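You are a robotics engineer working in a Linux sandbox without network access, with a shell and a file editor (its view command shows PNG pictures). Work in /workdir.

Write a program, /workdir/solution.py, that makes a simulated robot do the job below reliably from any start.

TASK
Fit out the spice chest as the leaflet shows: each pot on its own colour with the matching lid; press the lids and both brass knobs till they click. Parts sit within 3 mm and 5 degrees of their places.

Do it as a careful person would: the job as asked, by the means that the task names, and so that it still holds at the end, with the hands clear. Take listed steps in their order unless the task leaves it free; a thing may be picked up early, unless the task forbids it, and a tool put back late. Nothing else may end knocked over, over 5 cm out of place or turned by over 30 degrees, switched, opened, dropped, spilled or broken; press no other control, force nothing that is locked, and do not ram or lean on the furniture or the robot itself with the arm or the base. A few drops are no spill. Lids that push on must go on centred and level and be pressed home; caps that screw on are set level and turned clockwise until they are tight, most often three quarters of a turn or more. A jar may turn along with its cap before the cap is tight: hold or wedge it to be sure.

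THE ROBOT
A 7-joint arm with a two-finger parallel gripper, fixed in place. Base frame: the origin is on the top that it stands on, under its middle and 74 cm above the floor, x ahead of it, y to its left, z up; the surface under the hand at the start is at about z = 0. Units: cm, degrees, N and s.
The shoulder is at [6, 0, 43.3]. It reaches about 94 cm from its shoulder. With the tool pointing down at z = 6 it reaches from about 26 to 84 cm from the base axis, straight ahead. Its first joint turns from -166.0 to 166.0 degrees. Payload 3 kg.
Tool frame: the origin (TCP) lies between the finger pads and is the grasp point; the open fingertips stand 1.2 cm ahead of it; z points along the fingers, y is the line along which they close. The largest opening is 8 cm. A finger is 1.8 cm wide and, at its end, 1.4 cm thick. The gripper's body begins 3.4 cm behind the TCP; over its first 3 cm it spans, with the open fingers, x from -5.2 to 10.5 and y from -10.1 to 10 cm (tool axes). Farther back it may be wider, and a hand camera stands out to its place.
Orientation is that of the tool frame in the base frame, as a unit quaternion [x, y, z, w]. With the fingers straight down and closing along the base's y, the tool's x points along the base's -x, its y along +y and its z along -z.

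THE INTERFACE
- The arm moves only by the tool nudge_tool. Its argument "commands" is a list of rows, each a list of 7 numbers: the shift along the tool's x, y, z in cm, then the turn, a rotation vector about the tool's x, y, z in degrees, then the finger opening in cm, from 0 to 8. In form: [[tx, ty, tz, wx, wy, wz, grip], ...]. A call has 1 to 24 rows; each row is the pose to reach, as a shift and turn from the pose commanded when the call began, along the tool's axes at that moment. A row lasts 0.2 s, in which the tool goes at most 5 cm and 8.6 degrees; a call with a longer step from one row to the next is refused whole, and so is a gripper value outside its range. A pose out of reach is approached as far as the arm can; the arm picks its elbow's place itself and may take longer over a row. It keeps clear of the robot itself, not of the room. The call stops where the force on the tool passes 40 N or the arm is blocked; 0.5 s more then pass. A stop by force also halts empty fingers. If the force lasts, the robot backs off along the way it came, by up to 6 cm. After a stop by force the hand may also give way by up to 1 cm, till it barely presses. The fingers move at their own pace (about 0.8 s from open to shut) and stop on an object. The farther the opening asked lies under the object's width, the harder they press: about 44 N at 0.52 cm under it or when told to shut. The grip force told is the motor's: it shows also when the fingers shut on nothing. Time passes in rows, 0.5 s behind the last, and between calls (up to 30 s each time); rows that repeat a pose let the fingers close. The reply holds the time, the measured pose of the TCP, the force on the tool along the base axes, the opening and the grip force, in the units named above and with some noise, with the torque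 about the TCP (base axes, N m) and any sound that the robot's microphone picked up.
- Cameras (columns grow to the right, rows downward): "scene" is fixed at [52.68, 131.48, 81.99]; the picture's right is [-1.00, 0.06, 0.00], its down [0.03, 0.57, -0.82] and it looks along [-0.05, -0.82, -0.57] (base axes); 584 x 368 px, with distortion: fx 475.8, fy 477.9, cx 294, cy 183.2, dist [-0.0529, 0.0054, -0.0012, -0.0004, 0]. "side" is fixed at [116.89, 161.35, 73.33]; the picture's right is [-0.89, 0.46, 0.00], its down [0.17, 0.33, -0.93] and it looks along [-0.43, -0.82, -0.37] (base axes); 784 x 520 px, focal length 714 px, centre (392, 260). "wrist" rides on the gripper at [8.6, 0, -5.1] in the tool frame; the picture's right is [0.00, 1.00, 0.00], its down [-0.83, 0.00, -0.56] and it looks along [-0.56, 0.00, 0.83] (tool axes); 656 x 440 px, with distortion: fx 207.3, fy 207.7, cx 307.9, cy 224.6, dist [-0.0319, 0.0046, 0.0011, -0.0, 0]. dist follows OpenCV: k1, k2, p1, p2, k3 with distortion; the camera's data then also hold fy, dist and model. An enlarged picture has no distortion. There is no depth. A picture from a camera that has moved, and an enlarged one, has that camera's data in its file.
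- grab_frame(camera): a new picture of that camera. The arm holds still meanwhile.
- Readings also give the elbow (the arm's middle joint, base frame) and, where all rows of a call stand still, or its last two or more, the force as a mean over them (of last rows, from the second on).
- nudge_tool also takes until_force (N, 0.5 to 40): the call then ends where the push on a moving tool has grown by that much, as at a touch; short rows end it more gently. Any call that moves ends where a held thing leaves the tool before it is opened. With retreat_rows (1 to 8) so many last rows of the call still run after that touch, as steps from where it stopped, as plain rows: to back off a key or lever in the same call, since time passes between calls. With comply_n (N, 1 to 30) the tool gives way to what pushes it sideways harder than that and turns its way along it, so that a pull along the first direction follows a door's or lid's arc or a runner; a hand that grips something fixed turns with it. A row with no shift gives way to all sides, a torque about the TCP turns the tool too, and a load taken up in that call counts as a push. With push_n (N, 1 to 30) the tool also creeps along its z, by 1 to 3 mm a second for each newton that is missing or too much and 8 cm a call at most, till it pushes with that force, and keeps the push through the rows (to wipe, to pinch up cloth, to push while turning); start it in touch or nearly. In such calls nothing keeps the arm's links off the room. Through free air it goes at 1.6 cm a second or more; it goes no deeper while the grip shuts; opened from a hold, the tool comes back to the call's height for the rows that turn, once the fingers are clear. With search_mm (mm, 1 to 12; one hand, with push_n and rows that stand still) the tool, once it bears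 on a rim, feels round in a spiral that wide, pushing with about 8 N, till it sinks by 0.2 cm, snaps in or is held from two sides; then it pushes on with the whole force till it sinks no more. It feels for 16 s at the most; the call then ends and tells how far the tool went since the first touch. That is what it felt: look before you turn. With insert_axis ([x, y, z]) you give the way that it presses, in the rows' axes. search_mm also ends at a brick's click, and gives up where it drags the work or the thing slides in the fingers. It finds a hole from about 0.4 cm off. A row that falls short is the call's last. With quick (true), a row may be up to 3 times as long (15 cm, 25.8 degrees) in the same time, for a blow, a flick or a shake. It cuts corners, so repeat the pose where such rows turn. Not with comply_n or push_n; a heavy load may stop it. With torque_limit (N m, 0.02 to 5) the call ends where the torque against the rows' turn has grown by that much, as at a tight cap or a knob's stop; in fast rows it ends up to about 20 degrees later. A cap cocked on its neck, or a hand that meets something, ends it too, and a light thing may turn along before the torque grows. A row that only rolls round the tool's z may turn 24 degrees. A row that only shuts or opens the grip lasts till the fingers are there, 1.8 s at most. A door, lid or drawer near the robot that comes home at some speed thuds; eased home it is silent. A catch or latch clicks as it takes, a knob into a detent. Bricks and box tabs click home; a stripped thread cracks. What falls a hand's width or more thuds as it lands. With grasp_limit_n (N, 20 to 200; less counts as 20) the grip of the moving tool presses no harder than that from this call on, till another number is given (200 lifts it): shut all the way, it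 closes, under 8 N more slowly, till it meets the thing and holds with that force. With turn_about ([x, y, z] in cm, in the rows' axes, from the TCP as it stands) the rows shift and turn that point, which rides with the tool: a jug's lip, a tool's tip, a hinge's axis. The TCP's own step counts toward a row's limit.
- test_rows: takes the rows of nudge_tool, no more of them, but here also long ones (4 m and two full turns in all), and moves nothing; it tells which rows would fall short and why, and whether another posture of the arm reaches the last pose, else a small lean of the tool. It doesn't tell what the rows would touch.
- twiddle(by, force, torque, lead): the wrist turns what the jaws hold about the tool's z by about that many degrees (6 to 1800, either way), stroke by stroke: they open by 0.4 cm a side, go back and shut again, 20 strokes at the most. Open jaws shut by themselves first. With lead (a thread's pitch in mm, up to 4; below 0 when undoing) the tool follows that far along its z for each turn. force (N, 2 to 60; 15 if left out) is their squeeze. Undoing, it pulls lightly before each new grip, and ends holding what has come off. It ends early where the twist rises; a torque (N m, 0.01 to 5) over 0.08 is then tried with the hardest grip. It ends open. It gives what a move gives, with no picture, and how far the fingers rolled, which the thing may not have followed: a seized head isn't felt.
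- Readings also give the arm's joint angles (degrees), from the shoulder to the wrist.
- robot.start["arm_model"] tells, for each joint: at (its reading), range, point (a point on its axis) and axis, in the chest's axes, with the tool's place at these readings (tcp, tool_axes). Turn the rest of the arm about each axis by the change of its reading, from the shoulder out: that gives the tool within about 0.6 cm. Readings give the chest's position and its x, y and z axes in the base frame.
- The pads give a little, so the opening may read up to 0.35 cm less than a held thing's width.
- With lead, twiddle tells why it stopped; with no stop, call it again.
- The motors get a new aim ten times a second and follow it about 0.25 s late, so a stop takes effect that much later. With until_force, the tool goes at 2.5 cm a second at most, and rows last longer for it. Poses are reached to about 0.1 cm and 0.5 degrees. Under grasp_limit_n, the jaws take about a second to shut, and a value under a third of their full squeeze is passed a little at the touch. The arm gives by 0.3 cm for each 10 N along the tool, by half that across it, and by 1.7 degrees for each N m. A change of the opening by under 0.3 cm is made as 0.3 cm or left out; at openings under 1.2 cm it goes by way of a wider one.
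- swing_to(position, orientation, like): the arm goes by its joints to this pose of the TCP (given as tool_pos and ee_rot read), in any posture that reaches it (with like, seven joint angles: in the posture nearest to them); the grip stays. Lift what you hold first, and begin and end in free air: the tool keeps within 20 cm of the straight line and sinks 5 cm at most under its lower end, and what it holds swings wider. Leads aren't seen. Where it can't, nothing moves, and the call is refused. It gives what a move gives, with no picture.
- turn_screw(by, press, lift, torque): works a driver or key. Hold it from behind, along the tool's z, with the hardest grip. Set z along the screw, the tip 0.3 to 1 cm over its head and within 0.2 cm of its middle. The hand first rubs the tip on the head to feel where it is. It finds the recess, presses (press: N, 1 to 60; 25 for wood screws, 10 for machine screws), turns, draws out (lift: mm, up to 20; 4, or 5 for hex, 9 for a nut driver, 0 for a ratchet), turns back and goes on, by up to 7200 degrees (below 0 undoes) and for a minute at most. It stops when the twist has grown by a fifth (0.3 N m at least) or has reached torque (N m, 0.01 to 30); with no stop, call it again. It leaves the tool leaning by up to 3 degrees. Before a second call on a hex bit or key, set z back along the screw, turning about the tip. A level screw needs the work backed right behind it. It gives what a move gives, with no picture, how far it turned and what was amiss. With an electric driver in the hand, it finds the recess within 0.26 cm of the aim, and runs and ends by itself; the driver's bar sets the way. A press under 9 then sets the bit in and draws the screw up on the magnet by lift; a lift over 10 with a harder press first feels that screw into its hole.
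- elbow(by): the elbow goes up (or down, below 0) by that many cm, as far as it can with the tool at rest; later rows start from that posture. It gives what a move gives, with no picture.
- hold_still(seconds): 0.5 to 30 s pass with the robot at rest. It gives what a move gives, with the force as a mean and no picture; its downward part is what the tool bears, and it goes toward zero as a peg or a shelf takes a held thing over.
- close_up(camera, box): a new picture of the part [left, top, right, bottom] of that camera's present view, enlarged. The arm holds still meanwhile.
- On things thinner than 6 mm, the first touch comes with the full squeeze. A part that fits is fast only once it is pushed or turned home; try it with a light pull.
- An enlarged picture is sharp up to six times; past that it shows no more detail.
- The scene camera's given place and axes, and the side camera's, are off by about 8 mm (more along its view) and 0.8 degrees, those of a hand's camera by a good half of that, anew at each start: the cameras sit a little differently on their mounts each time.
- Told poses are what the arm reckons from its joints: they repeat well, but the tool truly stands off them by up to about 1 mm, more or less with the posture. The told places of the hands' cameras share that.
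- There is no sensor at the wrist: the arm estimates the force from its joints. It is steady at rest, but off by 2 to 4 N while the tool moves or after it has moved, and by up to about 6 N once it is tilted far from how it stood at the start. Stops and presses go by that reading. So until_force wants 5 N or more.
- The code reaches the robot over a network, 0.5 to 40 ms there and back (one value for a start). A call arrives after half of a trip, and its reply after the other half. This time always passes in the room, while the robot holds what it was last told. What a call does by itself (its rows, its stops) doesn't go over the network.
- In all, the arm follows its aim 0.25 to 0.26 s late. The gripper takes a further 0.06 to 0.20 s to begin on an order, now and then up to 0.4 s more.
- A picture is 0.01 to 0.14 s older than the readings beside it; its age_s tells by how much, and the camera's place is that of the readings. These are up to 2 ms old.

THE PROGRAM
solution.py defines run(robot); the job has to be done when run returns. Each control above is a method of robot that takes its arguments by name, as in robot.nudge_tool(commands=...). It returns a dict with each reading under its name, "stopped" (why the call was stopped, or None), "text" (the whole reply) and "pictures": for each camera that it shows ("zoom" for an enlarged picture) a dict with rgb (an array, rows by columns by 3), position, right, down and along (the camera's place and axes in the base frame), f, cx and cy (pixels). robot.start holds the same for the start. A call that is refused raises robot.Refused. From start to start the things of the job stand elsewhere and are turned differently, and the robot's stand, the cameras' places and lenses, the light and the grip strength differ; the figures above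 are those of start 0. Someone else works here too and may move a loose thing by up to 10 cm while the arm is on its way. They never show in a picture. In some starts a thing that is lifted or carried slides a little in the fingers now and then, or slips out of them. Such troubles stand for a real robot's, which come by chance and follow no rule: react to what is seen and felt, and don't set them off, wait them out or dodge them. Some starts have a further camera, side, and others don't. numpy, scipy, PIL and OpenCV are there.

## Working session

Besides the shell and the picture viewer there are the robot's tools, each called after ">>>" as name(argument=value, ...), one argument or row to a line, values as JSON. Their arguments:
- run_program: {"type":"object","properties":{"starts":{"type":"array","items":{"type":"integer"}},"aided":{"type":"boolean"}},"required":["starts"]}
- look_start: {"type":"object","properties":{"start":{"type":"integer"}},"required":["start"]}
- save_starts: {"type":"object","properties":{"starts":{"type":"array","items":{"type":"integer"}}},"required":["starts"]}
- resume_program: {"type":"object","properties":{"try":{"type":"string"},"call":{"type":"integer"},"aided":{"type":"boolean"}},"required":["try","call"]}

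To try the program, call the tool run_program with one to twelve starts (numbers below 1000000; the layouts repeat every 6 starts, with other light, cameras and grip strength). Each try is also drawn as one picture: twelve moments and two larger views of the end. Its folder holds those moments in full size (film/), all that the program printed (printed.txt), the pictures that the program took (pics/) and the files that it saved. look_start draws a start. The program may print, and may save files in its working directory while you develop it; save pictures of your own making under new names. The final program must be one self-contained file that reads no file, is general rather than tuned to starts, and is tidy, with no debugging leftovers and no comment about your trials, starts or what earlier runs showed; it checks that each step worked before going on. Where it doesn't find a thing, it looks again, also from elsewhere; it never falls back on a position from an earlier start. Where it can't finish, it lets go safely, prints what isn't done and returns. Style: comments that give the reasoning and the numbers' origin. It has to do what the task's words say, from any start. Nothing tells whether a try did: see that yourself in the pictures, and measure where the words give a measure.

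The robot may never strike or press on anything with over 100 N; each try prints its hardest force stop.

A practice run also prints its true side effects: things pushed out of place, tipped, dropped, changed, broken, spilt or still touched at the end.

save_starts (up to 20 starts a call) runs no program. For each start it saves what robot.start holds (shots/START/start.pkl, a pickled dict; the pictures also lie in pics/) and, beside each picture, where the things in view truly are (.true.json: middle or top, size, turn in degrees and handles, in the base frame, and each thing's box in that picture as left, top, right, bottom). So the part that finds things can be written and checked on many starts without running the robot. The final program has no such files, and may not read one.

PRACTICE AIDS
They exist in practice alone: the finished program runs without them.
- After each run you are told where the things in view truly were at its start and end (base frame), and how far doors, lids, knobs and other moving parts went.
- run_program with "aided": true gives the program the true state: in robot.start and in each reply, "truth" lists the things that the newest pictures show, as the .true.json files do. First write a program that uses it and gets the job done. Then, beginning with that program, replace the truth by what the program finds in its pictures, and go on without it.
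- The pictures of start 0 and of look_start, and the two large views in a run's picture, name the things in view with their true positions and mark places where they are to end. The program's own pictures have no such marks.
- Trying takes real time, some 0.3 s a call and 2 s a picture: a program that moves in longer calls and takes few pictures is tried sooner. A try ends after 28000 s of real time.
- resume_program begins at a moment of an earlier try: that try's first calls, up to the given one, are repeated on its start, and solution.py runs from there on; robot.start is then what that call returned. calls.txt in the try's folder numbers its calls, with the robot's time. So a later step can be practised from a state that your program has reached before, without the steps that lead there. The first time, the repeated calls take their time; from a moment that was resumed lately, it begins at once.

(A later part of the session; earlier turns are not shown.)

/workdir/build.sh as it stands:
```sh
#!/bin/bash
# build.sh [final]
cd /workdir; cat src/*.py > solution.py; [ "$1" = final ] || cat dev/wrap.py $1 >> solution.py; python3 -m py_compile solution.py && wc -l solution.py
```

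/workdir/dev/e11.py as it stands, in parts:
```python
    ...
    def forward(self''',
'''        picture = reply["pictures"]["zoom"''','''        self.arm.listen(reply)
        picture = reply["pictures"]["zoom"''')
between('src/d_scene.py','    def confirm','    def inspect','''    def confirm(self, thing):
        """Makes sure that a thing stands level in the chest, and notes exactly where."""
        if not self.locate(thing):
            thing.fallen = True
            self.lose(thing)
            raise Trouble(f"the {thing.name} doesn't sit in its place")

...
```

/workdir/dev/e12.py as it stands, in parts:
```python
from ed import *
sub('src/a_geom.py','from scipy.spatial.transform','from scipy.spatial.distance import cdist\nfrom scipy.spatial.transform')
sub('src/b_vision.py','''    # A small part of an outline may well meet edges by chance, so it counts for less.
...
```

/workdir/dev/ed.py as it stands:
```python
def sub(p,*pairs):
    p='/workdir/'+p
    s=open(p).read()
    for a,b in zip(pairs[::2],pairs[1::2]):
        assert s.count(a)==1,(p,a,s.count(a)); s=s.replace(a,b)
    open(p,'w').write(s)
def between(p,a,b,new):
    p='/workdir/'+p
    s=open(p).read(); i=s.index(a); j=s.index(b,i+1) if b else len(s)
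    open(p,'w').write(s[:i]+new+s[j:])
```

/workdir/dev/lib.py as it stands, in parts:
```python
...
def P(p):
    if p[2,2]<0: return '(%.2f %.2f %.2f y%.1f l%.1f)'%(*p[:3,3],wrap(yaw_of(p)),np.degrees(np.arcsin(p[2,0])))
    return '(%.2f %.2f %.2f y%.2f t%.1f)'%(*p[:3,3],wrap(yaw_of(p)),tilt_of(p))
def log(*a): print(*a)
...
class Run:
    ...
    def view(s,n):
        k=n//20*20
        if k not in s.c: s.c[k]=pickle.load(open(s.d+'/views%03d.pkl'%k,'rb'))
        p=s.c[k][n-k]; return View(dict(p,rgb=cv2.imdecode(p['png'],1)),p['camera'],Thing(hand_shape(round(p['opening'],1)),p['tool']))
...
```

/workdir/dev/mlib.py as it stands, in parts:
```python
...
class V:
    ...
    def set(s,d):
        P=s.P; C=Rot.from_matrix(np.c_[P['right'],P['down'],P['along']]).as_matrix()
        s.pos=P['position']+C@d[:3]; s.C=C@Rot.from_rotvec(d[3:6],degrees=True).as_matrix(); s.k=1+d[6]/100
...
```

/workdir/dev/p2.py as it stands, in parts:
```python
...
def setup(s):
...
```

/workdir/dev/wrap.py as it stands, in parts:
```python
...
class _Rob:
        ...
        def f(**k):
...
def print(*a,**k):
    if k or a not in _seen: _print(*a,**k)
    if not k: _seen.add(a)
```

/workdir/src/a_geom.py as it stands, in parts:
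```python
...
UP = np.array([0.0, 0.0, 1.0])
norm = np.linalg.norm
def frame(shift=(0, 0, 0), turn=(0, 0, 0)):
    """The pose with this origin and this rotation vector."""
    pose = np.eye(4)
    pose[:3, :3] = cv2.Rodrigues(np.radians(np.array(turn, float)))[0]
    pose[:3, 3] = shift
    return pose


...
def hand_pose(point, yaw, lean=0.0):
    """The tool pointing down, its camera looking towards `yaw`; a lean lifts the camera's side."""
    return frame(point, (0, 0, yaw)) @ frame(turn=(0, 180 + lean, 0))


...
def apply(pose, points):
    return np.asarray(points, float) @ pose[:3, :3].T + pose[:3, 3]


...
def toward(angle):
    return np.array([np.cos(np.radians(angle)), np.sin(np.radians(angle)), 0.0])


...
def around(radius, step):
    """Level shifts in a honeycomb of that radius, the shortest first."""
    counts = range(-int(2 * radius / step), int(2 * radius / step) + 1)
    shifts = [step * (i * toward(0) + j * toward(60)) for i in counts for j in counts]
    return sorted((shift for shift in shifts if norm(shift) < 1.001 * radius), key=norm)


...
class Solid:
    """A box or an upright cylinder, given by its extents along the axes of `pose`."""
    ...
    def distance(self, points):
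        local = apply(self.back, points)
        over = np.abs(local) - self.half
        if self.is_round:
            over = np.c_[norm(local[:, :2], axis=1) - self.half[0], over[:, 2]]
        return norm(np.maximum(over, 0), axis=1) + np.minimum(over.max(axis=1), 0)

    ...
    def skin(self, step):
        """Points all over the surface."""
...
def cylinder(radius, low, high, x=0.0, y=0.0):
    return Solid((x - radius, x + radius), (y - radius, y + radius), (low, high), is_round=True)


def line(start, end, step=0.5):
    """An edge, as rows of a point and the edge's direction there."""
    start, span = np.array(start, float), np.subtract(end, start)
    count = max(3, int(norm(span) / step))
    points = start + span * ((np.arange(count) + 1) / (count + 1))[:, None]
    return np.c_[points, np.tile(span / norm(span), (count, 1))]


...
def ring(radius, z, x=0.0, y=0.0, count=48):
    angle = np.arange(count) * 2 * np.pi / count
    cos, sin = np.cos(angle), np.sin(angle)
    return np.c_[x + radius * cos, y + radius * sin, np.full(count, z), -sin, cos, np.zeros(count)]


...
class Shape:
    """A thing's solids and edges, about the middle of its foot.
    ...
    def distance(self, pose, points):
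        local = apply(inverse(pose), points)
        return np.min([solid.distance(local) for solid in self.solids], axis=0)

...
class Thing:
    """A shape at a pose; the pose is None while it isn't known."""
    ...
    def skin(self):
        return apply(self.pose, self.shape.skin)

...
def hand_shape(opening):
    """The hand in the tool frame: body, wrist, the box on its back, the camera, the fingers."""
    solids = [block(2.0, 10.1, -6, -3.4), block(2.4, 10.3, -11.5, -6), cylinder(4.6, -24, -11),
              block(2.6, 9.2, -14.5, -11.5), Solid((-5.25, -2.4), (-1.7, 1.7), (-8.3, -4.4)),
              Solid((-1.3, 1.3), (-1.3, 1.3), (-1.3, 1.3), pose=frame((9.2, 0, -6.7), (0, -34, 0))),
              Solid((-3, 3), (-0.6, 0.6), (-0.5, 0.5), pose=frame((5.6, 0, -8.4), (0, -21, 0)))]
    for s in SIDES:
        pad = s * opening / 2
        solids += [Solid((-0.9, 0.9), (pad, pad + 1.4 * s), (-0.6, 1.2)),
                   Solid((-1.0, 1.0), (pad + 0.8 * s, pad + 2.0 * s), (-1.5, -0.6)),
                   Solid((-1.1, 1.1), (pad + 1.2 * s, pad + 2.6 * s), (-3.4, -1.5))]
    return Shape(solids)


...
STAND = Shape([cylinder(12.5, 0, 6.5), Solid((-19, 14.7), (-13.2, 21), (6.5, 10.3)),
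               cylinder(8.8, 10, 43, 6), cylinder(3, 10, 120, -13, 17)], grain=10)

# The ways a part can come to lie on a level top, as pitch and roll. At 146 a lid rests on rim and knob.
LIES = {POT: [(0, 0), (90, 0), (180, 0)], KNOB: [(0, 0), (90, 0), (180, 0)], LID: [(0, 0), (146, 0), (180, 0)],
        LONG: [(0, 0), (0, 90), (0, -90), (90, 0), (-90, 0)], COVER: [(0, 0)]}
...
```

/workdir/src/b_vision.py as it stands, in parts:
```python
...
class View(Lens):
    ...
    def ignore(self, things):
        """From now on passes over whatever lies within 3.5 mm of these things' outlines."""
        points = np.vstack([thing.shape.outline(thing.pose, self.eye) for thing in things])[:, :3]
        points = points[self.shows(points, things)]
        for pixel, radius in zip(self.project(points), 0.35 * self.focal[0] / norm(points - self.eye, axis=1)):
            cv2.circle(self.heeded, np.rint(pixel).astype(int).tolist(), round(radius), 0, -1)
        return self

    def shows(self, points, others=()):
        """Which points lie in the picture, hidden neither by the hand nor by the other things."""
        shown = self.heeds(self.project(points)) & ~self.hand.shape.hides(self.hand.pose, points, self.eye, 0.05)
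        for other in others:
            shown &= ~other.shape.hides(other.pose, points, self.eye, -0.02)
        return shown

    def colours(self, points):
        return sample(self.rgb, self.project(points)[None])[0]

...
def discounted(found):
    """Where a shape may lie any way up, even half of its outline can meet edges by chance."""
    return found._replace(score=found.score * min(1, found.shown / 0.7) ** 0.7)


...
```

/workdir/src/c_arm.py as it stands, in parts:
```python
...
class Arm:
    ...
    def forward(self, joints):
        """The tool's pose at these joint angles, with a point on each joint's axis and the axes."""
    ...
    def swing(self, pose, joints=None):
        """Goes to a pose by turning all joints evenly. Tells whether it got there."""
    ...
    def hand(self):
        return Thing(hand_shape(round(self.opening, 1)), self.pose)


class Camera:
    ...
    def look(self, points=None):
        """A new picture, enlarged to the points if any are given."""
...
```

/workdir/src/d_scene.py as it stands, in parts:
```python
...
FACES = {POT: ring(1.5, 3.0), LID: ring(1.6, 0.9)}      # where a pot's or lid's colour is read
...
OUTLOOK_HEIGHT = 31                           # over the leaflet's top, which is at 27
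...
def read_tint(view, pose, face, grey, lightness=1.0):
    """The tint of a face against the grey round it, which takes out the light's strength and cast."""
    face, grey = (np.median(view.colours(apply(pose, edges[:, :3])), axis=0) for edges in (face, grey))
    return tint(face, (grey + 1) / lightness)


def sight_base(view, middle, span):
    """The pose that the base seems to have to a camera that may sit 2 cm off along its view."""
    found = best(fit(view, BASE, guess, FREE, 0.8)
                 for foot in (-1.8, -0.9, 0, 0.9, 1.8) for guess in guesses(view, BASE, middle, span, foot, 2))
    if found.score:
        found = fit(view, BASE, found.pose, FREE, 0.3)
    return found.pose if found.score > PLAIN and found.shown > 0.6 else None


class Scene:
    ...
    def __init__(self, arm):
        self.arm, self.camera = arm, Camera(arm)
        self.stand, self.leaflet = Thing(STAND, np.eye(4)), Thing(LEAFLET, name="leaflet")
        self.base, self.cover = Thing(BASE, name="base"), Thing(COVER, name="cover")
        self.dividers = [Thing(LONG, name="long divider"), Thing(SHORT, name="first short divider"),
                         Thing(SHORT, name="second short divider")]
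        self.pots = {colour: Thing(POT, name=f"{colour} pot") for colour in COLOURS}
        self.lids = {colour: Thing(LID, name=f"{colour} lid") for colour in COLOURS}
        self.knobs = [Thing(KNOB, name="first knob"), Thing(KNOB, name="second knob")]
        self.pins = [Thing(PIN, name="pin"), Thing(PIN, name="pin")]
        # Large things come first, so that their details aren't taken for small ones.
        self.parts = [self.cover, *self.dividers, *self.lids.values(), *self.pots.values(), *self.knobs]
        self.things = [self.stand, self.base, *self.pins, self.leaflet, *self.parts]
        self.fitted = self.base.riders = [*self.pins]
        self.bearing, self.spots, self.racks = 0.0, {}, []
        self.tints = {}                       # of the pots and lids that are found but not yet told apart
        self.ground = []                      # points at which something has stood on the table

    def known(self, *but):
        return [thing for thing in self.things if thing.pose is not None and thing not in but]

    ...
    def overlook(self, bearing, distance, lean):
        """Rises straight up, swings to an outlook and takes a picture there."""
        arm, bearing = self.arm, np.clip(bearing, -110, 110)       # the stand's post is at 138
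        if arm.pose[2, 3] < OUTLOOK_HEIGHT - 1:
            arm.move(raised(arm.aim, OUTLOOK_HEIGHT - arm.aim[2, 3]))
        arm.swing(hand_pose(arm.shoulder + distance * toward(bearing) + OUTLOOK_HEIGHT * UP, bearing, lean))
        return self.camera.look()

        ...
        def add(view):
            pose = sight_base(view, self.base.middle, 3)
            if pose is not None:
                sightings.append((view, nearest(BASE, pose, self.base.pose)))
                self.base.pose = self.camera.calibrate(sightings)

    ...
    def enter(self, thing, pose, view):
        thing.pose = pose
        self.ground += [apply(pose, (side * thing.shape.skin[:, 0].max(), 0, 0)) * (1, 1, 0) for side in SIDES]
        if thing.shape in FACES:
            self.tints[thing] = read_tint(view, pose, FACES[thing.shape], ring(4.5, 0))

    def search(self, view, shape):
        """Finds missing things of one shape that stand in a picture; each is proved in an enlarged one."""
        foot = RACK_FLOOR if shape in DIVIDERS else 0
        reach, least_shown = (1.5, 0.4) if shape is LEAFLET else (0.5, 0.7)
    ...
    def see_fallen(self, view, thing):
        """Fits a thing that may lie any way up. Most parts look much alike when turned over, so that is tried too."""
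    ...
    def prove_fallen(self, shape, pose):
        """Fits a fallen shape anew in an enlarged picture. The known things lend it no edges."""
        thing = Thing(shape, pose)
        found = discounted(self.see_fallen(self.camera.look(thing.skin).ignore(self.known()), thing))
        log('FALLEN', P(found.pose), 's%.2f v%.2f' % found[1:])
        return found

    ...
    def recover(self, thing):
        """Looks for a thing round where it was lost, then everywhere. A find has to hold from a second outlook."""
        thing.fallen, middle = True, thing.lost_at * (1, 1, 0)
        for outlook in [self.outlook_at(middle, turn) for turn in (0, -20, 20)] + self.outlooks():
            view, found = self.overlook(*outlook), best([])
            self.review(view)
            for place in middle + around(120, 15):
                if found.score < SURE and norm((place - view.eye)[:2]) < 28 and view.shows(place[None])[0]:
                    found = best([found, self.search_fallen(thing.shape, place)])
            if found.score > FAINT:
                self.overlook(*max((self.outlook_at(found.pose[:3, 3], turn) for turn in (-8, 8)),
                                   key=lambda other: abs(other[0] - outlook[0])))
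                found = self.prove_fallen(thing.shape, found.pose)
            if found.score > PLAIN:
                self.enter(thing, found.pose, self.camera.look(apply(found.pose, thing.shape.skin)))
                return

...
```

```bash
cd /workdir && ls runs | tail -15; grep -n "the force\|blocked\|TROUBLE\|RESULT\|DROP" runs/022_start7/log.txt | cut -c1-230 | head -40
```

```text
019_start12
019_start16
020_start0
020_start11
020_start16
020_start19
020_start20
020_start21
021_start0
021_start1
021_start4
021_start5
022_start2
022_start3
022_start7
59:DROP first short divider (19.88 -32.47 8.67 y-1.37 t28.9)
173:TROUBLE first short divider things aren't as they were last seen
187:TROUBLE first short divider it slipped out of the fingers
242:RESULT first short divider OK 7 (-1.37 -38.55 0.00 y89.88 t0.0) #215
259:DROP second short divider (20.99 -37.13 7.34 y2.54 t7.1)
338:TROUBLE second short divider there is no room for the hand
339:TROUBLE second short divider there is no room for the hand
340:TROUBLE second short divider there is no room for the hand
341:TROUBLE second short divider there is no room for the hand
342:TROUBLE second short divider there is no room for the hand
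343:TROUBLE second short divider there is no room for the hand
344:TROUBLE second short divider there is no room for the hand
345:TROUBLE second short divider there is no room for the hand
346:TROUBLE second short divider there is no room for the hand
347:RESULT second short divider FAIL 8 (46.54 -33.46 3.77 y-124.3 l13.0) #301
364:DROP yellow pot (49.22 -3.62 14.99 y-24.30 t80.2)
447:TROUBLE yellow pot things aren't as they were last seen
608:RESULT yellow pot MISSING 1 None #708
625:DROP brown lid (33.08 -13.26 11.94 y16.91 t70.4)
697:RESULT brown lid OK 2 (55.71 -2.70 -0.00 y-0.07 t0.0) #782
715:DROP first knob (-0.93 -22.49 11.52 y-9.64 t57.5)
736:TROUBLE first knob there is no room for the hand
737:TROUBLE first knob there is no room for the hand
738:TROUBLE first knob there is no room for the hand
739:TROUBLE first knob there is no room for the hand
740:TROUBLE first knob there is no room for the hand
741:TROUBLE first knob there is no room for the hand
742:TROUBLE first knob there is no room for the hand
743:TROUBLE first knob there is no room for the hand
744:TROUBLE first knob there is no room for the hand
745:RESULT first knob FAIL 8 (17.07 -31.95 1.49 y-87.19 t86.7) #821
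762:DROP red pot (66.34 -26.15 12.93 y3.55 t53.2)
804:  #873 swing 0  (4.83 -45.26 13.95 y-90.1 l63.7) F [-0.2, -3.9, -2.7] M [0.11, -0.03, -0.31] op 4.68 21.1 t 1355.8 [-89  52  -2  90   0 101  -2] the force on the tool passed its limit at 12 {'the forearm leant on something, up
805:TROUBLE red pot the arm was stopped on its way
808:  #875 swing 0  (4.95 -45.17 13.67 y-90.2 l63.5) F [0.8, -3.2, -1.3] M [-0.14, -0.02, -0.11] op 4.68 21.3 t 1359.6 [-89  52  -2  91   1 101  -2] the arm was blocked; the commanded pose is n {'the forearm leant on something, up
809:TROUBLE red pot the arm was stopped on its way
817:  #882 nudge 3  (4.83 -48.40 5.67 y-90.0 l63.1) F [1.4, -2.2, -2.8] M [0.25, -0.07, -0.18] op 6.09 0.0 t 1376.5  row 3: the force on the tool passed its limi {'the wrist leant on something, up to 66 N': '', 'hardest press of b
820:RESULT red pot OK 2 (4.60 -44.53 0.00 y89.99 t0.0) #883
823:XTROUBLE white lid there is no clear way
824:RESULT white lid OK 0 (10.45 -27.38 0.00 y-0.00 t0.0) #884
```

```bash
cd /workdir && cat dev/l1.py; cat dev/lib.py
```

```text
from lib import *
import lib,collections
S=collections.defaultdict(list)
for s in sys.argv[1:]:
    R=Run(s); t=time.time(); n=0
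    for f in R.F:
        if f[5]=='locate' and f[1]!='?':
            v=R.view(f[0]); a=R.args(f); sh=getattr(lib,f[1]); pts=apply(f[2],sh.skin[::3])
            a['others']=[o for o in a['others'] if o.shape.hides(o.pose,pts,v.eye,1.2).any()]; a['reach']=.8
            r=best_fit(v,sh,f[2],**a); n+=1; d=norm(apply(r[0],sh.key*UP)[:2]-apply(f[4][0],sh.key*UP)[:2])
            S[f[1],a['give'][2]].append(r[1])
            if d>.12 or r[1]<.5: print(s,f[0],f[1],a['give'][2],'d%.2f old %.2f new %.2f v%.2f'%(d,f[4][1],r[1],r[2]),offset(f[2],r[0]))
    print(s,n,'%.0fs'%(time.time()-t))
print({k:'%.2f/%.2f'%(min(v),np.median(v)) for k,v in sorted(S.items())})
import pickle,time,json,sys,glob
exec(''.join(open(f).read() for f in sorted(glob.glob('/workdir/src/*.py'))))
from mlib import save
np.set_printoptions(precision=2,suppress=True,linewidth=200)
def P(p):
    if p[2,2]<0: return '(%.2f %.2f %.2f y%.1f l%.1f)'%(*p[:3,3],wrap(yaw_of(p)),np.degrees(np.arcsin(p[2,0])))
    return '(%.2f %.2f %.2f y%.2f t%.1f)'%(*p[:3,3],wrap(yaw_of(p)),tilt_of(p))
def log(*a): print(*a)
View.n=0
class Run:
    def __init__(s,d):
        s.d=sorted(glob.glob(f'/workdir/runs/*_start{d}'))[-1] if '_' not in str(d) else '/workdir/runs/'+d
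        s.c={}; s.F=[] if '/019_' in s.d else pickle.load(open(s.d+'/fits.pkl','rb'))
    def view(s,n):
        k=n//20*20
        if k not in s.c: s.c[k]=pickle.load(open(s.d+'/views%03d.pkl'%k,'rb'))
        p=s.c[k][n-k]; return View(dict(p,rgb=cv2.imdecode(p['png'],1)),p['camera'],Thing(hand_shape(round(p['opening'],1)),p['tool']))
    def args(s,f): return dict(f[3],others=[Thing(globals()[a],b) for a,b in f[3]['others']])
def draw(v,items,txt='',gain=1.3):
    im=np.clip(v.rgb*gain,0,255).astype(np.uint8)
    for sh,p,t,oth in items:
        e=sh.outline(p,v.eye); e=e[v.shows(e[:,:3],oth)]
        for u in v.project(e[:,:3]): cv2.circle(im,(int(round(u[0])),int(round(u[1]))),0 if v.dist.any() else 1,(0,255,255),-1)
        cv2.putText(im,t,tuple(int(a) for a in v.project(p[:3,3])),0,.5,(255,0,255))
    cv2.putText(im,txt,(4,16),0,.6,(255,255,0),2)
    return im
```

```bash
cd /workdir && sed -n 795,823p runs/022_start7/log.txt | cut -c1-330; grep LEAFLET runs/022_start7/log.txt | head -3; for r in 020_start0 022_start7 020_start20 020_start21 020_start16 020_start11; do echo $r $(grep "search LEAFLET" runs/$r/log.txt | tail -1 | cut -c1-80); done
```

```text
  #866 test every row is in reach
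  #867 nudge 16 {'until_force': 12} (70.97 -32.33 2.66 y148.2 l-12.0) F [-0.8, -1.7, -0.5] M [0.15, -0.15, -0.28] op 6.09 0.1 t 1342.9   
   same v600 free (68.33 -30.56 2.44 y-31.9 l-89.9) 0.85 rest (68.33 -30.48 2.40 y-32.8 l-90.0) 0.64
   turned v600 free (72.77 -33.33 2.43 y148.04 t89.8) 0.67 rest (72.73 -33.32 2.40 y147.3 l-90.0) 0.55
  #869 nudge 1  (70.97 -32.34 2.67 y148.2 l-12.0) F [0.0, -1.6, -0.7] M [0.09, -0.11, -0.37] op 4.68 21.0 t 1345.5   
  #870 nudge 5  (70.94 -32.32 9.61 y148.2 l-12.0) F [1.1, -0.6, -2.2] M [-0.11, 0.02, -0.23] op 4.68 20.4 t 1347.0   
   way 34
  #871 swing 0  (70.92 -32.41 33.97 y148.3 l-11.9) F [-0.5, -1.2, -4.2] M [0.01, -0.17, -0.19] op 4.68 20.6 t 1348.9 [ -29   48    4   58   -2   86 -174]  
  #872 swing 0  (4.80 -44.66 33.95 y-90.1 l63.1) F [1.6, -3.4, -1.9] M [0.27, -0.05, -0.09] op 4.68 20.9 t 1354.3 [-88  30  -3  95   0 118  -2]  
  #873 swing 0  (4.83 -45.26 13.95 y-90.1 l63.7) F [-0.2, -3.9, -2.7] M [0.11, -0.03, -0.31] op 4.68 21.1 t 1355.8 [-89  52  -2  90   0 101  -2] the force on the tool passed its limit at 12 {'the forearm leant on something, up to 21 N': ''}
TROUBLE red pot the arm was stopped on its way
  #874 nudge 7  (4.85 -45.28 21.05 y-90.0 l63.8) F [1.1, -3.4, -3.4] M [0.24, -0.04, -0.4] op 4.68 20.8 t 1357.7   
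   way 0
  #875 swing 0  (4.95 -45.17 13.67 y-90.2 l63.5) F [0.8, -3.2, -1.3] M [-0.14, -0.02, -0.11] op 4.68 21.3 t 1359.6 [-89  52  -2  91   1 101  -2] the arm was blocked; the commanded pose is n {'the forearm leant on something, up to 24 N': ''}
TROUBLE red pot the arm was stopped on its way
  #876 nudge 8  (4.92 -45.23 20.72 y-90.3 l63.5) F [0.3, -3.3, -3.2] M [0.06, 0.04, -0.35] op 4.68 20.6 t 1361.7   
   way 0
  #877 swing 0  (4.82 -44.67 10.75 y-89.9 l63.0) F [0.8, -4.3, -2.7] M [0.1, 0.14, -0.35] op 4.68 20.9 t 1363.6 [-89  55  -2  91   0  98  -2]  
  #878 nudge 24 {'until_force': 9.0} (4.85 -44.67 6.01 y-89.9 l63.0) F [1.2, -3.2, -1.9] M [-0.08, -0.04, -0.05] op 4.68 21.2 t 1369.0   {'the forearm leant on something, up to 8 N': ''}
  #879 nudge 9 {'until_force': 9.0} (4.81 -44.66 4.26 y-89.9 l63.0) F [1.0, -5.1, -1.6] M [0.04, -0.1, -0.09] op 4.68 21.0 t 1371.3   
  #880 nudge 10 {'until_force': 9.0} (4.85 -44.68 3.72 y-89.9 l63.2) F [1.4, -3.2, 3.7] M [-0.08, -0.19, 0.0] op 4.68 21.0 t 1373.8   
  #881 nudge 1  (4.85 -44.66 3.72 y-90.0 l63.1) F [1.5, -3.9, -0.1] M [-0.18, -0.17, 0.0] op 6.09 0.2 t 1375.3   
  #882 nudge 3  (4.83 -48.40 5.67 y-90.0 l63.1) F [1.4, -2.2, -2.8] M [0.25, -0.07, -0.18] op 6.09 0.0 t 1376.5  row 3: the force on the tool passed its limi {'the wrist leant on something, up to 66 N': '', 'hardest press of base, trunk or arm so far': '60 N'}
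   same v601 free (4.62 -45.40 0.29 y90.14 t13.5) 0.48 rest (4.60 -44.53 0.00 y89.99 t0.0) 0.83
   turned v601 free (4.60 -44.12 5.11 y89.5 l13.6) 0.50 rest (4.53 -44.45 5.00 y89.6 l0.0) 0.55
RESULT red pot OK 2 (4.60 -44.53 0.00 y89.99 t0.0) #883
PLAN white lid (10.45 -27.38 0.00 y-0.00 t0.0) 3.7 (44.47 -4.29 0.00 y105.00 t0.0) (44.55 -4.24 2.49 y30.0 l20.0) (10.48 -27.48 2.49 y-75.0 l20.0)
  #884 nudge 1  (4.83 -48.41 5.65 y-89.9 l63.0) F [1.3, -2.3, -2.7] M [0.26, -0.07, -0.2] op 2.97 0.1 t 1387.4   {'the wrist leant on something, up to 30 N': '', 'hardest press of base, trunk or arm so far': '60 N'}
XTROUBLE white lid there is no clear way
020_start0
022_start7
020_start20
020_start21
020_start16
020_start11
```

```bash
cd /workdir; cd dev && cat > w1.py <<'E'
from lib import *
for s in '020_start0 022_start7 020_start20 020_start21 020_start16 020_start11'.split():
    R=Run(s)
    L=[f for f in R.F if f[1]=='LEAFLET' and f[4][1]>.53]
    print(s,len(L),[ (P(f[4][0]),'%.2f'%f[4][1]) for f in L[-2:]])
E
python3 w1.py; grep -n "fit v" ../runs/022_start7/log.txt | head -8 | cut -c1-150
```

```text
020_start0 2 [('(68.97 -2.33 -0.00 y-134.67 t0.0)', '0.65'), ('(68.96 -2.32 -0.00 y-134.57 t0.0)', '0.65')]
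022_start7 4 [('(38.00 -50.07 -0.00 y171.31 t0.0)', '0.62'), ('(38.01 -50.06 -0.00 y171.34 t0.0)', '0.62')]
020_start20 3 [('(75.23 2.39 0.00 y-134.82 t0.0)', '0.65'), ('(75.24 2.37 0.00 y-134.80 t0.0)', '0.64')]
020_start21 4 [('(73.71 1.15 -0.00 y-135.77 t0.0)', '0.59'), ('(73.71 1.12 -0.00 y-135.77 t0.0)', '0.59')]
020_start16 3 [('(68.43 -0.63 -0.00 y-138.81 t0.0)', '0.62'), ('(68.43 -0.63 -0.00 y-138.78 t0.0)', '0.62')]
020_start11 3 [('(51.23 -51.60 0.00 y177.90 t0.0)', '0.56'), ('(51.26 -51.67 0.00 y178.04 t0.0)', '0.57')]
13:   fit v10 search COVER (50.60 -38.15 -0.00 y-0.27 t0.0) s0.80 v0.93 d [ 0.    0.02 -0.    0.    0.   -0.03]
14:   fit v11 search LONG (20.96 -41.26 0.50 y2.46 t0.0) s0.83 v1.00 d [-0.03 -0.02 -0.   -0.   -0.    0.03]
15:   fit v12 search SHORT (20.60 -33.26 0.50 y2.42 t0.0) s0.80 v1.00 d [-0.03  0.02 -0.   -0.   -0.   -0.06]
16:   fit v13 search SHORT (20.77 -37.26 0.50 y2.46 t0.0) s0.83 v1.00 d [-0.03  0.   -0.   -0.   -0.    0.02]
17:   fit v14 search LID (20.67 -23.90 -0.00 y0.00 t0.0) s0.78 v1.00 d [-0.04 -0.   -0.    0.    0.   -0.  ]
18:   fit v15 search LID (10.45 -27.38 0.00 y-0.00 t0.0) s0.85 v1.00 d [-0.  0.  0. -0.  0. -0.]
19:   fit v16 search LID (28.37 -5.88 0.00 y-0.00 t0.0) s0.87 v1.00 d [ 0.   -0.03  0.    0.    0.   -0.01]
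20:   fit v17 search LID (17.53 -14.51 -0.00 y-0.00 t0.0) s0.83 v1.00 d [-0.03 -0.01  0.    0.    0.   -0.  ]
```

```bash
cd /workdir && ls runs/022_start7 runs/022_start7/film | head -70 | tr '\n' ' '; grep -n "^#873\|^#882" -A3 runs/022_start7/texts.txt | cut -c1-400 | head -20
```

```text
runs/022_start7: calls.txt film film.png fits.pkl log.txt pics printed.txt solution.py texts.txt views000.pkl views020.pkl views040.pkl views060.pkl views080.pkl views100.pkl views120.pkl views140.pkl views160.pkl views180.pkl views200.pkl views220.pkl views240.pkl views260.pkl views280.pkl views300.pkl views320.pkl views340.pkl views360.pkl views380.pkl views400.pkl views420.pkl views440.pkl views460.pkl views480.pkl views500.pkl views520.pkl views540.pkl views560.pkl views580.pkl views600.pkl  runs/022_start7/film: 00_0s.png 01_40s.png 02_74s.png 03_161s.png 04_232s.png 05_328s.png 06_482s.png 07_659s.png 08_857s.png 09_1058s.png 10_1236s.png 11_1390s.png 3011:#873 time_s: 1355.8
3012-tool_pos: [4.83, -45.26, 13.95]
3013-ee_rot: [0.601, 0.6, 0.373, -0.373]
3014-force: [-0.2, -3.9, -2.7]
--
3131:#882 time_s: 1376.5
3132-tool_pos: [4.83, -48.4, 5.67]
3133-ee_rot: [0.602, 0.603, 0.371, -0.369]
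3134-force: [1.4, -2.2, -2.8]
```

View /workdir/runs/022_start7/film/11_1390s.png

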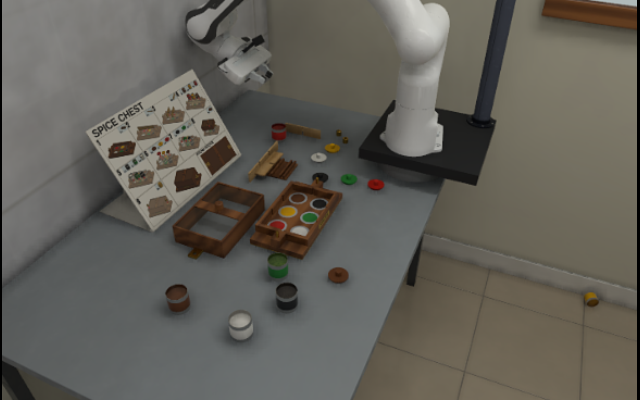

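```bash
cd /workdir/dev && cat > e.py <<'E'
from ed import *
sub('src/a_geom.py',
"cylinder(4.6, -24, -11),","cylinder(4.6, -30, -11),",
"""               cylinder(8.8, 10, 43, 6), cylinder(3, 10, 120, -13, 17)], grain=10)
""","""               cylinder(8.8, 10, 43, 6), cylinder(3, 10, 120, -13, 17)], grain=10)
# The leaflet stands at the back of the table, so all that lies behind it counts as wall.
WALL = Shape([Solid((-150, 150), (17, 150), (0, 150))], grain=150)
""")
sub('src/d_scene.py',
"self.bearing, self.spots, self.racks = 0.0, {}, []","self.bearing, self.spots, self.racks, self.wall = 0.0, {}, [], None",
"""        arm.swing(hand_pose(arm.shoulder + distance * toward(bearing) + OUTLOOK_HEIGHT * UP, bearing, lean))
""","""        pose = hand_pose(arm.shoulder + distance * toward(bearing) + OUTLOOK_HEIGHT * UP, bearing, lean)
        for _ in range(10):
            if self.wall and self.wall.distance(apply(pose, arm.hand.shape.skin)).min() < 0:
                pose = frame(-3 * toward(bearing)) @ pose
        arm.swing(pose)
""",
"""            self.tints[thing] = read_tint(view, pose, FACES[thing.shape], ring(4.5, 0))
""","""            self.tints[thing] = read_tint(view, pose, FACES[thing.shape], ring(4.5, 0))
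        if thing is self.leaflet:
            self.wall = Thing(WALL, pose)
            self.things.append(self.wall)
""")
E
python3 e.py; cat > w2.py <<'E'
from lib import *
import re
from p2 import setup
for s in '020_start0 022_start7 020_start20 020_start21 020_start16 020_start11 020_start19'.split():
    R=Run(s); L=[f for f in R.F if f[1]=='LEAFLET' and f[4][1]>.53][-1][4][0]; W=Thing(WALL,L)
    job,S=setup(int(s.split('start')[1])%6); A=S.arm
    J=[np.array(m.split(),float) for l in open(R.d+'/log.txt') if ' swing ' in l for m in re.findall(r't [\d.]+ \[([-\d ]+)\]',l)]
    sk=hand_shape(5).skin[::5]
    g=[min(W.distance(apply(A.forward(j)[0],sk)).min() for j in np.linspace(a,b,8)) for a,b in zip(J,J[1:])]
    print(s,len(J),np.sort(g)[:8],np.argsort(g)[:8],'stand %.0f'%W.distance(S.stand.skin).min(),'things %.1f'%min(W.distance(t.skin).min() for t in S.known(S.stand)))
E
python3 w2.py
```

```text
020_start0 57 [12.18 12.36 16.11 16.11 16.18 17.54 17.54 17.97] [10 11 12 13  9 47 48 49] stand 48 things 20.0
022_start7 123 [-12.58 -12.17 -11.6  -11.16  -7.49  -7.48  -7.31  -6.52] [119 120 121 118  24  25  23  37] stand 45 things 20.3
020_start20 58 [ 7.14  9.26 12.21 16.78 17.06 17.07 17.15 18.14] [50 51 56  9 49 10 55 47] stand 49 things 20.5
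020_start21 72 [11.22 11.56 11.56 11.74 12.07 12.12 14.17 16.52] [54 70 69 68 67 66 55 11] stand 48 things 19.7
020_start16 78 [ 5.7   5.7  12.48 13.45 14.67 17.24 17.74 18.21] [66 67 10  9 11 65 64 12] stand 43 things 21.4
020_start11 61 [ 6.93  7.    8.88  8.88 10.96 11.45 13.02 16.31] [56 51 50 49 57 54 53 10] stand 53 things 21.4
020_start19 13 [12.75 13.27 14.56 23.02 23.02 30.96 31.1  32.59] [ 9 10 11  0  1  7  8  4] stand 45 things 20.3
```

```bash
cd /workdir; grep -c "WALL\b" src/a_geom.py src/d_scene.py; for r in 022_start2 022_start3 022_start7; do echo == $r; grep "^DROP\|^RESULT\|^FALLEN" runs/$r/log.txt | awk '/^FALLEN/{split($0,a," s"); if (a[2]+0<0.5) next} {print}' | cut -c1-90 | head -24; done
```

```text
src/a_geom.py:1
src/d_scene.py:1
== 022_start2
DROP long divider (40.69 -12.65 7.21 y28.94 t31.1)
FALLEN (41.73 -13.65 1.92 y-148.3 l-0.1) s0.91 v0.84
FALLEN (41.78 -13.62 1.93 y-148.3 l-0.0) s0.91 v0.85
FALLEN (46.55 23.97 3.46 y-115.9 l4.1) s0.69 v0.76
FALLEN (45.63 23.09 2.87 y-134.7 l1.0) s0.64 v0.76
FALLEN (17.01 29.84 0.00 y44.90 t0.0) s0.52 v1.00
FALLEN (58.87 13.18 1.94 y-135.58 t71.3) s0.53 v0.35
FALLEN (58.79 13.31 2.40 y-130.98 t71.5) s0.53 v0.39
FALLEN (45.78 23.56 2.18 y-140.8 l-0.0) s0.53 v0.80
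FALLEN (39.63 32.83 0.25 y22.6 l0.0) s0.54 v0.83
FALLEN (45.11 24.87 9.37 y39.2 l5.1) s0.70 v0.73
FALLEN (58.78 13.37 2.27 y-120.59 t69.4) s0.51 v0.37
FALLEN (59.06 13.29 1.59 y-117.26 t69.5) s0.53 v0.36
FALLEN (45.57 26.56 11.01 y37.1 l17.6) s0.53 v0.54
FALLEN (44.04 24.99 8.32 y39.0 l-6.3) s0.59 v0.57
FALLEN (58.63 13.59 2.17 y-126.07 t62.1) s0.51 v0.39
FALLEN (65.91 -2.91 4.15 y43.78 t21.8) s0.71 v0.69
FALLEN (46.45 23.81 1.84 y-90.4 l4.0) s0.51 v0.72
FALLEN (18.54 40.81 0.25 y35.54 t90.0) s0.51 v1.00
FALLEN (13.37 35.65 0.25 y-5.09 t90.0) s0.53 v1.00
FALLEN (39.65 32.78 0.25 y-154.96 t90.0) s0.56 v0.83
FALLEN (58.79 13.41 2.31 y-132.75 t69.3) s0.50 v0.32
FALLEN (58.85 13.35 2.12 y-139.44 t69.3) s0.50 v0.32
FALLEN (67.22 16.49 2.01 y-150.2 l-4.9) s0.53 v0.81
== 022_start3
DROP second short divider (35.09 -7.52 8.33 y41.48 t27.1)
FALLEN (34.83 -6.92 0.74 y51.87 t84.9) s0.88 v0.89
FALLEN (34.84 -6.94 0.70 y49.91 t83.6) s0.89 v0.85
RESULT second short divider FAIL 8 (34.84 -6.94 0.70 y49.91 t83.6) #78
DROP first short divider (38.24 -11.54 8.98 y44.45 t27.4)
FALLEN (38.64 -11.06 0.43 y43.93 t3.0) s0.56 v0.42
FALLEN (38.04 10.23 0.00 y131.47 t0.0) s0.56 v0.72
FALLEN (39.85 11.70 5.43 y-49.3 l-0.3) s0.74 v0.81
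FALLEN (49.12 11.08 -0.00 y41.45 t0.0) s0.66 v0.97
FALLEN (62.34 -8.31 0.83 y42.54 t7.6) s0.56 v0.81
FALLEN (38.51 -11.07 0.50 y43.87 t0.0) s0.70 v0.49
FALLEN (38.16 11.04 2.14 y127.16 t77.0) s0.60 v0.54
FALLEN (62.63 11.16 0.71 y-133.1 l-0.0) s0.84 v0.60
FALLEN (62.21 10.68 0.72 y-133.3 l-0.0) s0.62 v0.39
RESULT first short divider FAIL 8 (62.21 10.68 0.72 y-133.3 l-0.0) #159
DROP black pot (56.16 41.60 12.87 y-6.90 t52.4)
FALLEN (55.62 46.29 2.40 y90.86 t90.0) s0.78 v1.00
FALLEN (55.61 46.27 2.40 y90.85 t90.0) s0.75 v1.00
FALLEN (48.75 -18.00 0.00 y0.16 t0.0) s0.85 v1.00
FALLEN (48.79 -17.99 0.00 y0.18 t0.0) s0.86 v1.00
RESULT black pot OK 1 (48.79 -17.99 0.00 y0.18 t0.0) #211
DROP brown lid (33.93 13.42 12.55 y24.58 t75.7)
FALLEN (24.76 4.19 -0.00 y0.01 t0.0) s0.87 v1.00
FALLEN (24.77 4.20 -0.00 y0.02 t0.0) s0.89 v1.00
== 022_start7
DROP first short divider (19.88 -32.47 8.67 y-1.37 t28.9)
FALLEN (20.30 -30.01 0.25 y56.36 t90.0) s0.93 v1.00
FALLEN (20.30 -30.05 0.25 y-101.7 l0.0) s0.91 v0.99
FALLEN (8.78 -44.25 0.25 y78.60 t90.0) s0.90 v1.00
FALLEN (8.79 -44.24 0.25 y43.39 t90.0) s0.84 v1.00
FALLEN (-1.09 -31.87 0.25 y-147.5 l0.0) s0.83 v0.80
FALLEN (-1.08 -31.89 0.53 y87.00 t83.7) s0.78 v0.93
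FALLEN (-2.40 -32.07 0.25 y112.02 t90.0) s0.93 v1.00
FALLEN (-2.36 -32.08 0.25 y109.21 t90.0) s0.91 v1.00
RESULT first short divider OK 7 (-1.37 -38.55 0.00 y89.88 t0.0) #215
DROP second short divider (20.99 -37.13 7.34 y2.54 t7.1)
FALLEN (28.90 -21.65 4.87 y-91.1 l-0.3) s0.67 v0.77
FALLEN (41.33 -37.34 4.08 y-35.1 l6.6) s0.55 v0.72
FALLEN (34.99 -15.52 8.28 y1.0 l0.8) s0.52 v0.74
FALLEN (21.16 -37.71 1.75 y-4.22 t88.8) s0.59 v0.41
FALLEN (19.39 -54.15 0.25 y-102.0 l-0.0) s0.54 v0.45
FALLEN (27.65 -21.82 5.54 y-84.3 l2.1) s0.68 v0.84
FALLEN (24.06 -46.26 0.00 y172.47 t0.0) s0.50 v0.70
FALLEN (42.33 -36.99 3.87 y-112.8 l-6.4) s0.55 v0.47
FALLEN (45.89 -33.59 3.68 y-119.2 l11.6) s0.81 v0.75
FALLEN (46.54 -33.46 3.77 y-124.3 l13.0) s0.75 v0.62
RESULT second short divider FAIL 8 (46.54 -33.46 3.77 y-124.3 l13.0) #301
DROP yellow pot (49.22 -3.62 14.99 y-24.30 t80.2)
FALLEN (57.94 -35.45 3.20 y89.7 l-80.8) s0.53 v0.40
```

```bash
cd /workdir/dev && cat > w3.py <<'E'
from lib import *
from p2 import setup
for s in '022_start2 022_start3 022_start7'.split():
    R=Run(s); job,S=setup(int(s.split('start')[1])%6); seen=set()
    for f in R.F:
        if f[1] in('LONG','SHORT') and f[5]=='fit_fallen' and f[4][1]>.6 and f[0] not in seen:
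            seen.add(f[0]); sh=globals()[f[1]]; p=f[4][0]; v=R.view(f[0])
            pts=apply(p,[(x,0,1.6) for x in np.linspace(-.9,.9,20)*sh.radius]); pts=pts[v.shows(pts)]
            c=v.colours(pts) if len(pts) else np.zeros((1,3))
            pen=min(t.distance(apply(p,sh.skin)).min() for t in (S.base,S.cover))
            print(s[-1],f[0],f[1],P(p),'%.2f'%f[4][1],'pen %.1f'%pen,np.median(c,axis=0).astype(int),'img',np.median(v.rgb,axis=(0,1)).astype(int))
E
python3 w3.py | cut -c1-120 | awk 'NR%2==0' | head -40
```

```text
2 50 LONG (41.78 -13.62 1.93 y-148.3 l-0.0) 0.96 pen 8.2 [142 112  69] img [123 126 120]
2 54 LONG (41.70 -13.61 1.99 y-148.4 l0.0) 0.91 pen 8.3 [101  79  47] img [75 76 68]
2 62 LONG (45.63 23.09 2.87 y-134.7 l1.0) 0.69 pen -0.5 [110  74  47] img [106  96  88]
2 77 LONG (61.58 10.09 0.26 y-169.2 l-4.5) 0.72 pen -1.2 [71 46 26] img [89 73 48]
2 97 LONG (60.88 11.08 3.34 y-136.3 l0.2) 0.82 pen -2.3 [60 39 25] img [80 72 57]
2 114 LONG (14.42 41.10 0.39 y66.03 t81.2) 0.62 pen 27.5 [156 149 127] img [142 134 117]
2 118 LONG (4.30 31.54 -1.48 y24.67 t79.0) 0.63 pen 28.2 [146 135 110] img [140 133 113]
2 142 LONG (61.04 10.94 2.52 y-123.4 l4.5) 0.83 pen -2.5 [62 41 24] img [78 69 54]
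2 149 LONG (45.57 26.56 11.01 y37.1 l17.6) 0.69 pen 0.8 [46 32 21] img [112 106 101]
2 159 LONG (60.51 11.70 3.97 y-146.2 l-3.9) 0.71 pen -2.0 [70 44 24] img [85 72 52]
2 188 LONG (61.16 10.78 3.35 y-140.4 l-0.6) 0.89 pen -2.4 [49 47 40] img [94 86 72]
2 207 LONG (18.60 40.64 0.38 y71.97 t83.2) 0.61 pen 24.3 [161 152 129] img [144 138 120]
2 225 LONG (61.02 10.98 2.64 y-127.0 l3.3) 0.86 pen -2.5 [67 44 26] img [83 72 57]
2 249 LONG (62.10 12.75 3.80 y-142.8 l-2.2) 0.72 pen -2.1 [67 43 25] img [102  96  88]
2 294 LONG (8.71 20.52 0.33 y-0.03 t8.2) 0.65 pen 15.9 [68 65 58] img [127 132 110]
2 301 LONG (-5.47 19.94 0.17 y180.00 t8.0) 0.91 pen 30.0 [59 61 61] img [77 75 66]
2 315 LONG (46.14 35.77 0.30 y31.74 t89.8) 0.82 pen 1.3 [131 137 133] img [137 141 132]
2 324 LONG (16.96 32.65 0.40 y45.38 t56.7) 0.71 pen 22.8 [156 146 120] img [143 138 116]
2 343 LONG (26.77 53.27 -0.60 y55.60 t37.4) 0.62 pen 30.4 [145 135 110] img [138 132 110]
2 364 LONG (70.22 -17.52 -0.66 y45.1 l2.4) 0.79 pen 6.0 [70 67 57] img [78 79 75]
2 383 LONG (18.21 34.09 -2.65 y45.11 t11.8) 0.85 pen 23.0 [96 99 94] img [128 129 121]
2 387 LONG (3.47 16.14 1.38 y152.6 l-9.6) 0.89 pen 21.2 [45 46 43] img [45 46 44]
2 393 LONG (-11.60 15.96 0.91 y1.8 l-0.6) 0.88 pen 36.1 [44 44 42] img [44 44 43]
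2 410 LONG (52.39 14.40 -0.35 y39.10 t12.5) 0.76 pen -0.8 [61 45 34] img [101  89  70]
2 422 SHORT (41.18 12.02 5.20 y-52.4 l-0.4) 0.79 pen 0.2 [112  82  62] img [118 110  99]
2 450 SHORT (39.76 -9.99 -0.30 y31.67 t7.1) 0.80 pen 10.4 [113  88  52] img [105 109 104]
2 469 SHORT (39.23 -9.38 0.75 y31.73 t4.3) 0.96 pen 10.5 [174 145  95] img [111 113 103]
3 51 SHORT (34.84 -6.94 0.70 y49.91 t83.6) 0.94 pen 8.4 [157 124  79] img [115 116  95]
3 64 SHORT (37.57 9.91 0.33 y131.45 t7.9) 0.61 pen 0.6 [84 86 87] img [121 106  97]
3 71 SHORT (39.85 11.70 5.43 y-49.3 l-0.3) 0.79 pen 0.4 [123  90  70] img [132 118 100]
3 84 SHORT (47.20 8.04 4.29 y40.93 t7.7) 0.74 pen 1.4 [22 20 17] img [106  97  79]
3 99 SHORT (38.52 -11.12 0.38 y43.76 t0.5) 0.93 pen 12.6 [113  87  55] img [101 100  86]
3 113 SHORT (62.63 11.16 0.71 y-133.1 l-0.0) 0.98 pen -1.0 [75 54 39] img [100  93  89]
7 50 SHORT (20.30 -30.01 0.23 y-152.1 l0.1) 0.93 pen 0.2 [125 103  68] img [82 87 79]
7 57 SHORT (20.33 -30.07 0.29 y43.39 t89.9) 0.94 pen 0.2 [102  84  55] img [75 76 61]
7 59 SHORT (4.15 -35.73 0.23 y131.96 t89.9) 0.95 pen 16.8 [110  90  57] img [80 86 83]
7 62 SHORT (4.13 -35.72 0.20 y-134.83 t89.1) 0.91 pen 16.9 [101  83  55] img [76 80 77]
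7 68 SHORT (8.77 -44.25 0.09 y94.69 t87.3) 0.83 pen 21.3 [111  90  56] img [78 84 83]
7 72 SHORT (8.88 -44.21 0.25 y96.13 t89.7) 0.81 pen 21.2 [86 76 58] img [40 42 39]
7 78 SHORT (-1.08 -31.89 0.53 y87.00 t83.7) 0.83 pen 24.9 [102  83  51] img [85 88 85]
```

```bash
cd /workdir/dev && cat > e.py <<'E'
from ed import *
sub('src/d_scene.py',
'''def sight_base(view''','''def wood_hue(view, pose):
    """The colour along a divider's middle, less its brightness."""
    tone = np.log(np.median(view.colours(apply(pose, line((-6, 0, 1.6), (6, 0, 1.6))[:, :3])), axis=0) + 1)
    return tone - tone.mean()


def sight_base(view''',
"""        self.bearing, self.spots, self.racks, self.wall = 0.0, {}, [], None
""","""        self.bearing, self.spots, self.racks, self.wall = 0.0, {}, [], None
        self.wood = None                      # the dividers' hue
""",
"""        if thing is self.leaflet:
""","""        if thing.shape in DIVIDERS and not thing.fallen:
            self.wood = wood_hue(view, pose)
        if thing is self.leaflet:
""",
"""        found = discounted(self.see_fallen(self.camera.look(thing.skin).ignore(self.known()), thing))
        log('FALLEN', P(found.pose), 's%.2f v%.2f' % found[1:])
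""","""        view = self.camera.look(thing.skin).ignore(self.known())
        found = discounted(self.see_fallen(view, thing))
        if shape in DIVIDERS:                  # two straight edges are found in many places, but not this wood
            found = found._replace(score=found.score - 2 * max(0, norm(wood_hue(view, found.pose) - self.wood) - 0.07))
        log('FALLEN', P(found.pose), 's%.2f v%.2f' % found[1:])
""",
"""            for place in middle + around(120, 15):
""","""            for place in middle + around(15 if thing.shape.period else 120, 15):       # only round things roll far
""")
E
python3 e.py; cat > w4.py <<'E'
from lib import *
for s in '022_start2 022_start3 022_start7 021_start0 021_start1 021_start4 021_start5'.split():
    R=Run(s); seen=set(); out=[]
    ref=[wood_hue(R.view(f[0]),f[4][0]) for f in R.F if f[1] in('LONG','SHORT') and f[5]=='search' and f[4][1]>.6 and f[0]<30 and not R.view(f[0]).dist.any()]
    for f in R.F:
        if f[1] in('LONG','SHORT') and f[5]=='fit_fallen' and f[4][1]>.8 and f[0] not in seen:
            seen.add(f[0]); out.append('%d:%.2f/%.2f'%(f[0],f[4][1],norm(wood_hue(R.view(f[0]),f[4][0])-ref[-1])))
    print(s,np.array(ref).ravel(),' '.join(out[:26]))
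E
python3 w4.py
```

```text
022_start2 [ 0.35  0.09 -0.45  0.33  0.09 -0.42  0.32  0.08 -0.4 ] 48:0.96/0.00 50:0.96/0.01 53:0.93/0.01 54:0.91/0.01 95:0.82/0.13 97:0.82/0.13 142:0.83/0.17 144:0.85/0.16 159:0.84/0.20 188:0.89/0.39 225:0.86/0.16 234:0.88/0.16 249:0.85/0.16 259:0.96/0.16 299:0.90/0.53 301:0.91/0.54 315:0.82/0.53 359:0.88/0.42 364:0.80/0.37 379:0.84/0.49 383:0.85/0.49 387:0.89/0.48 393:0.88/0.49 395:0.91/0.50 436:0.91/0.10 450:0.80/0.05
022_start3 [ 0.35  0.08 -0.42  0.33  0.08 -0.41  0.32  0.07 -0.39] 49:0.93/0.01 51:0.94/0.01 62:0.86/0.07 99:0.93/0.01 113:0.98/0.11 115:0.98/0.10
022_start7 [ 0.32  0.08 -0.4   0.28  0.07 -0.35  0.29  0.08 -0.37] 50:0.93/0.05 52:0.93/0.01 57:0.94/0.02 58:0.93/0.02 59:0.95/0.02 61:0.93/0.07 62:0.91/0.03 66:0.91/0.02 68:0.83/0.02 71:0.92/0.04 72:0.81/0.20 76:0.84/0.04 78:0.83/0.03 82:0.88/0.03 84:0.91/0.03 86:0.84/0.02 87:0.89/0.24 90:0.93/0.00 92:0.93/0.01 95:0.93/0.02 96:0.93/0.02 97:0.83/0.02 99:0.89/0.07 100:0.83/0.19 101:0.93/0.08 124:0.94/0.19
021_start0 [ 0.34  0.07 -0.4   0.31  0.05 -0.36  0.31  0.07 -0.38] 101:0.94/0.01 103:0.94/0.01
021_start1 [ 0.33  0.07 -0.41  0.29  0.07 -0.35  0.31  0.07 -0.39] 107:0.84/0.11
021_start4 [ 0.37  0.07 -0.44  0.33  0.06 -0.39  0.33  0.06 -0.39] 71:0.95/0.10 73:0.95/0.05
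021_start5 [ 0.34  0.08 -0.41  0.33  0.08 -0.4   0.3   0.06 -0.37] 82:0.95/0.01 84:0.95/0.03
```

```bash
cd /workdir && sed -i 's/found.score - 2 \* max(0, norm(wood_hue/found.score - 3 * max(0, norm(wood_hue/' src/d_scene.py && ./build.sh && rm -rf src_v23 && cp -r src src_v23
```

```text
1808 solution.py
```

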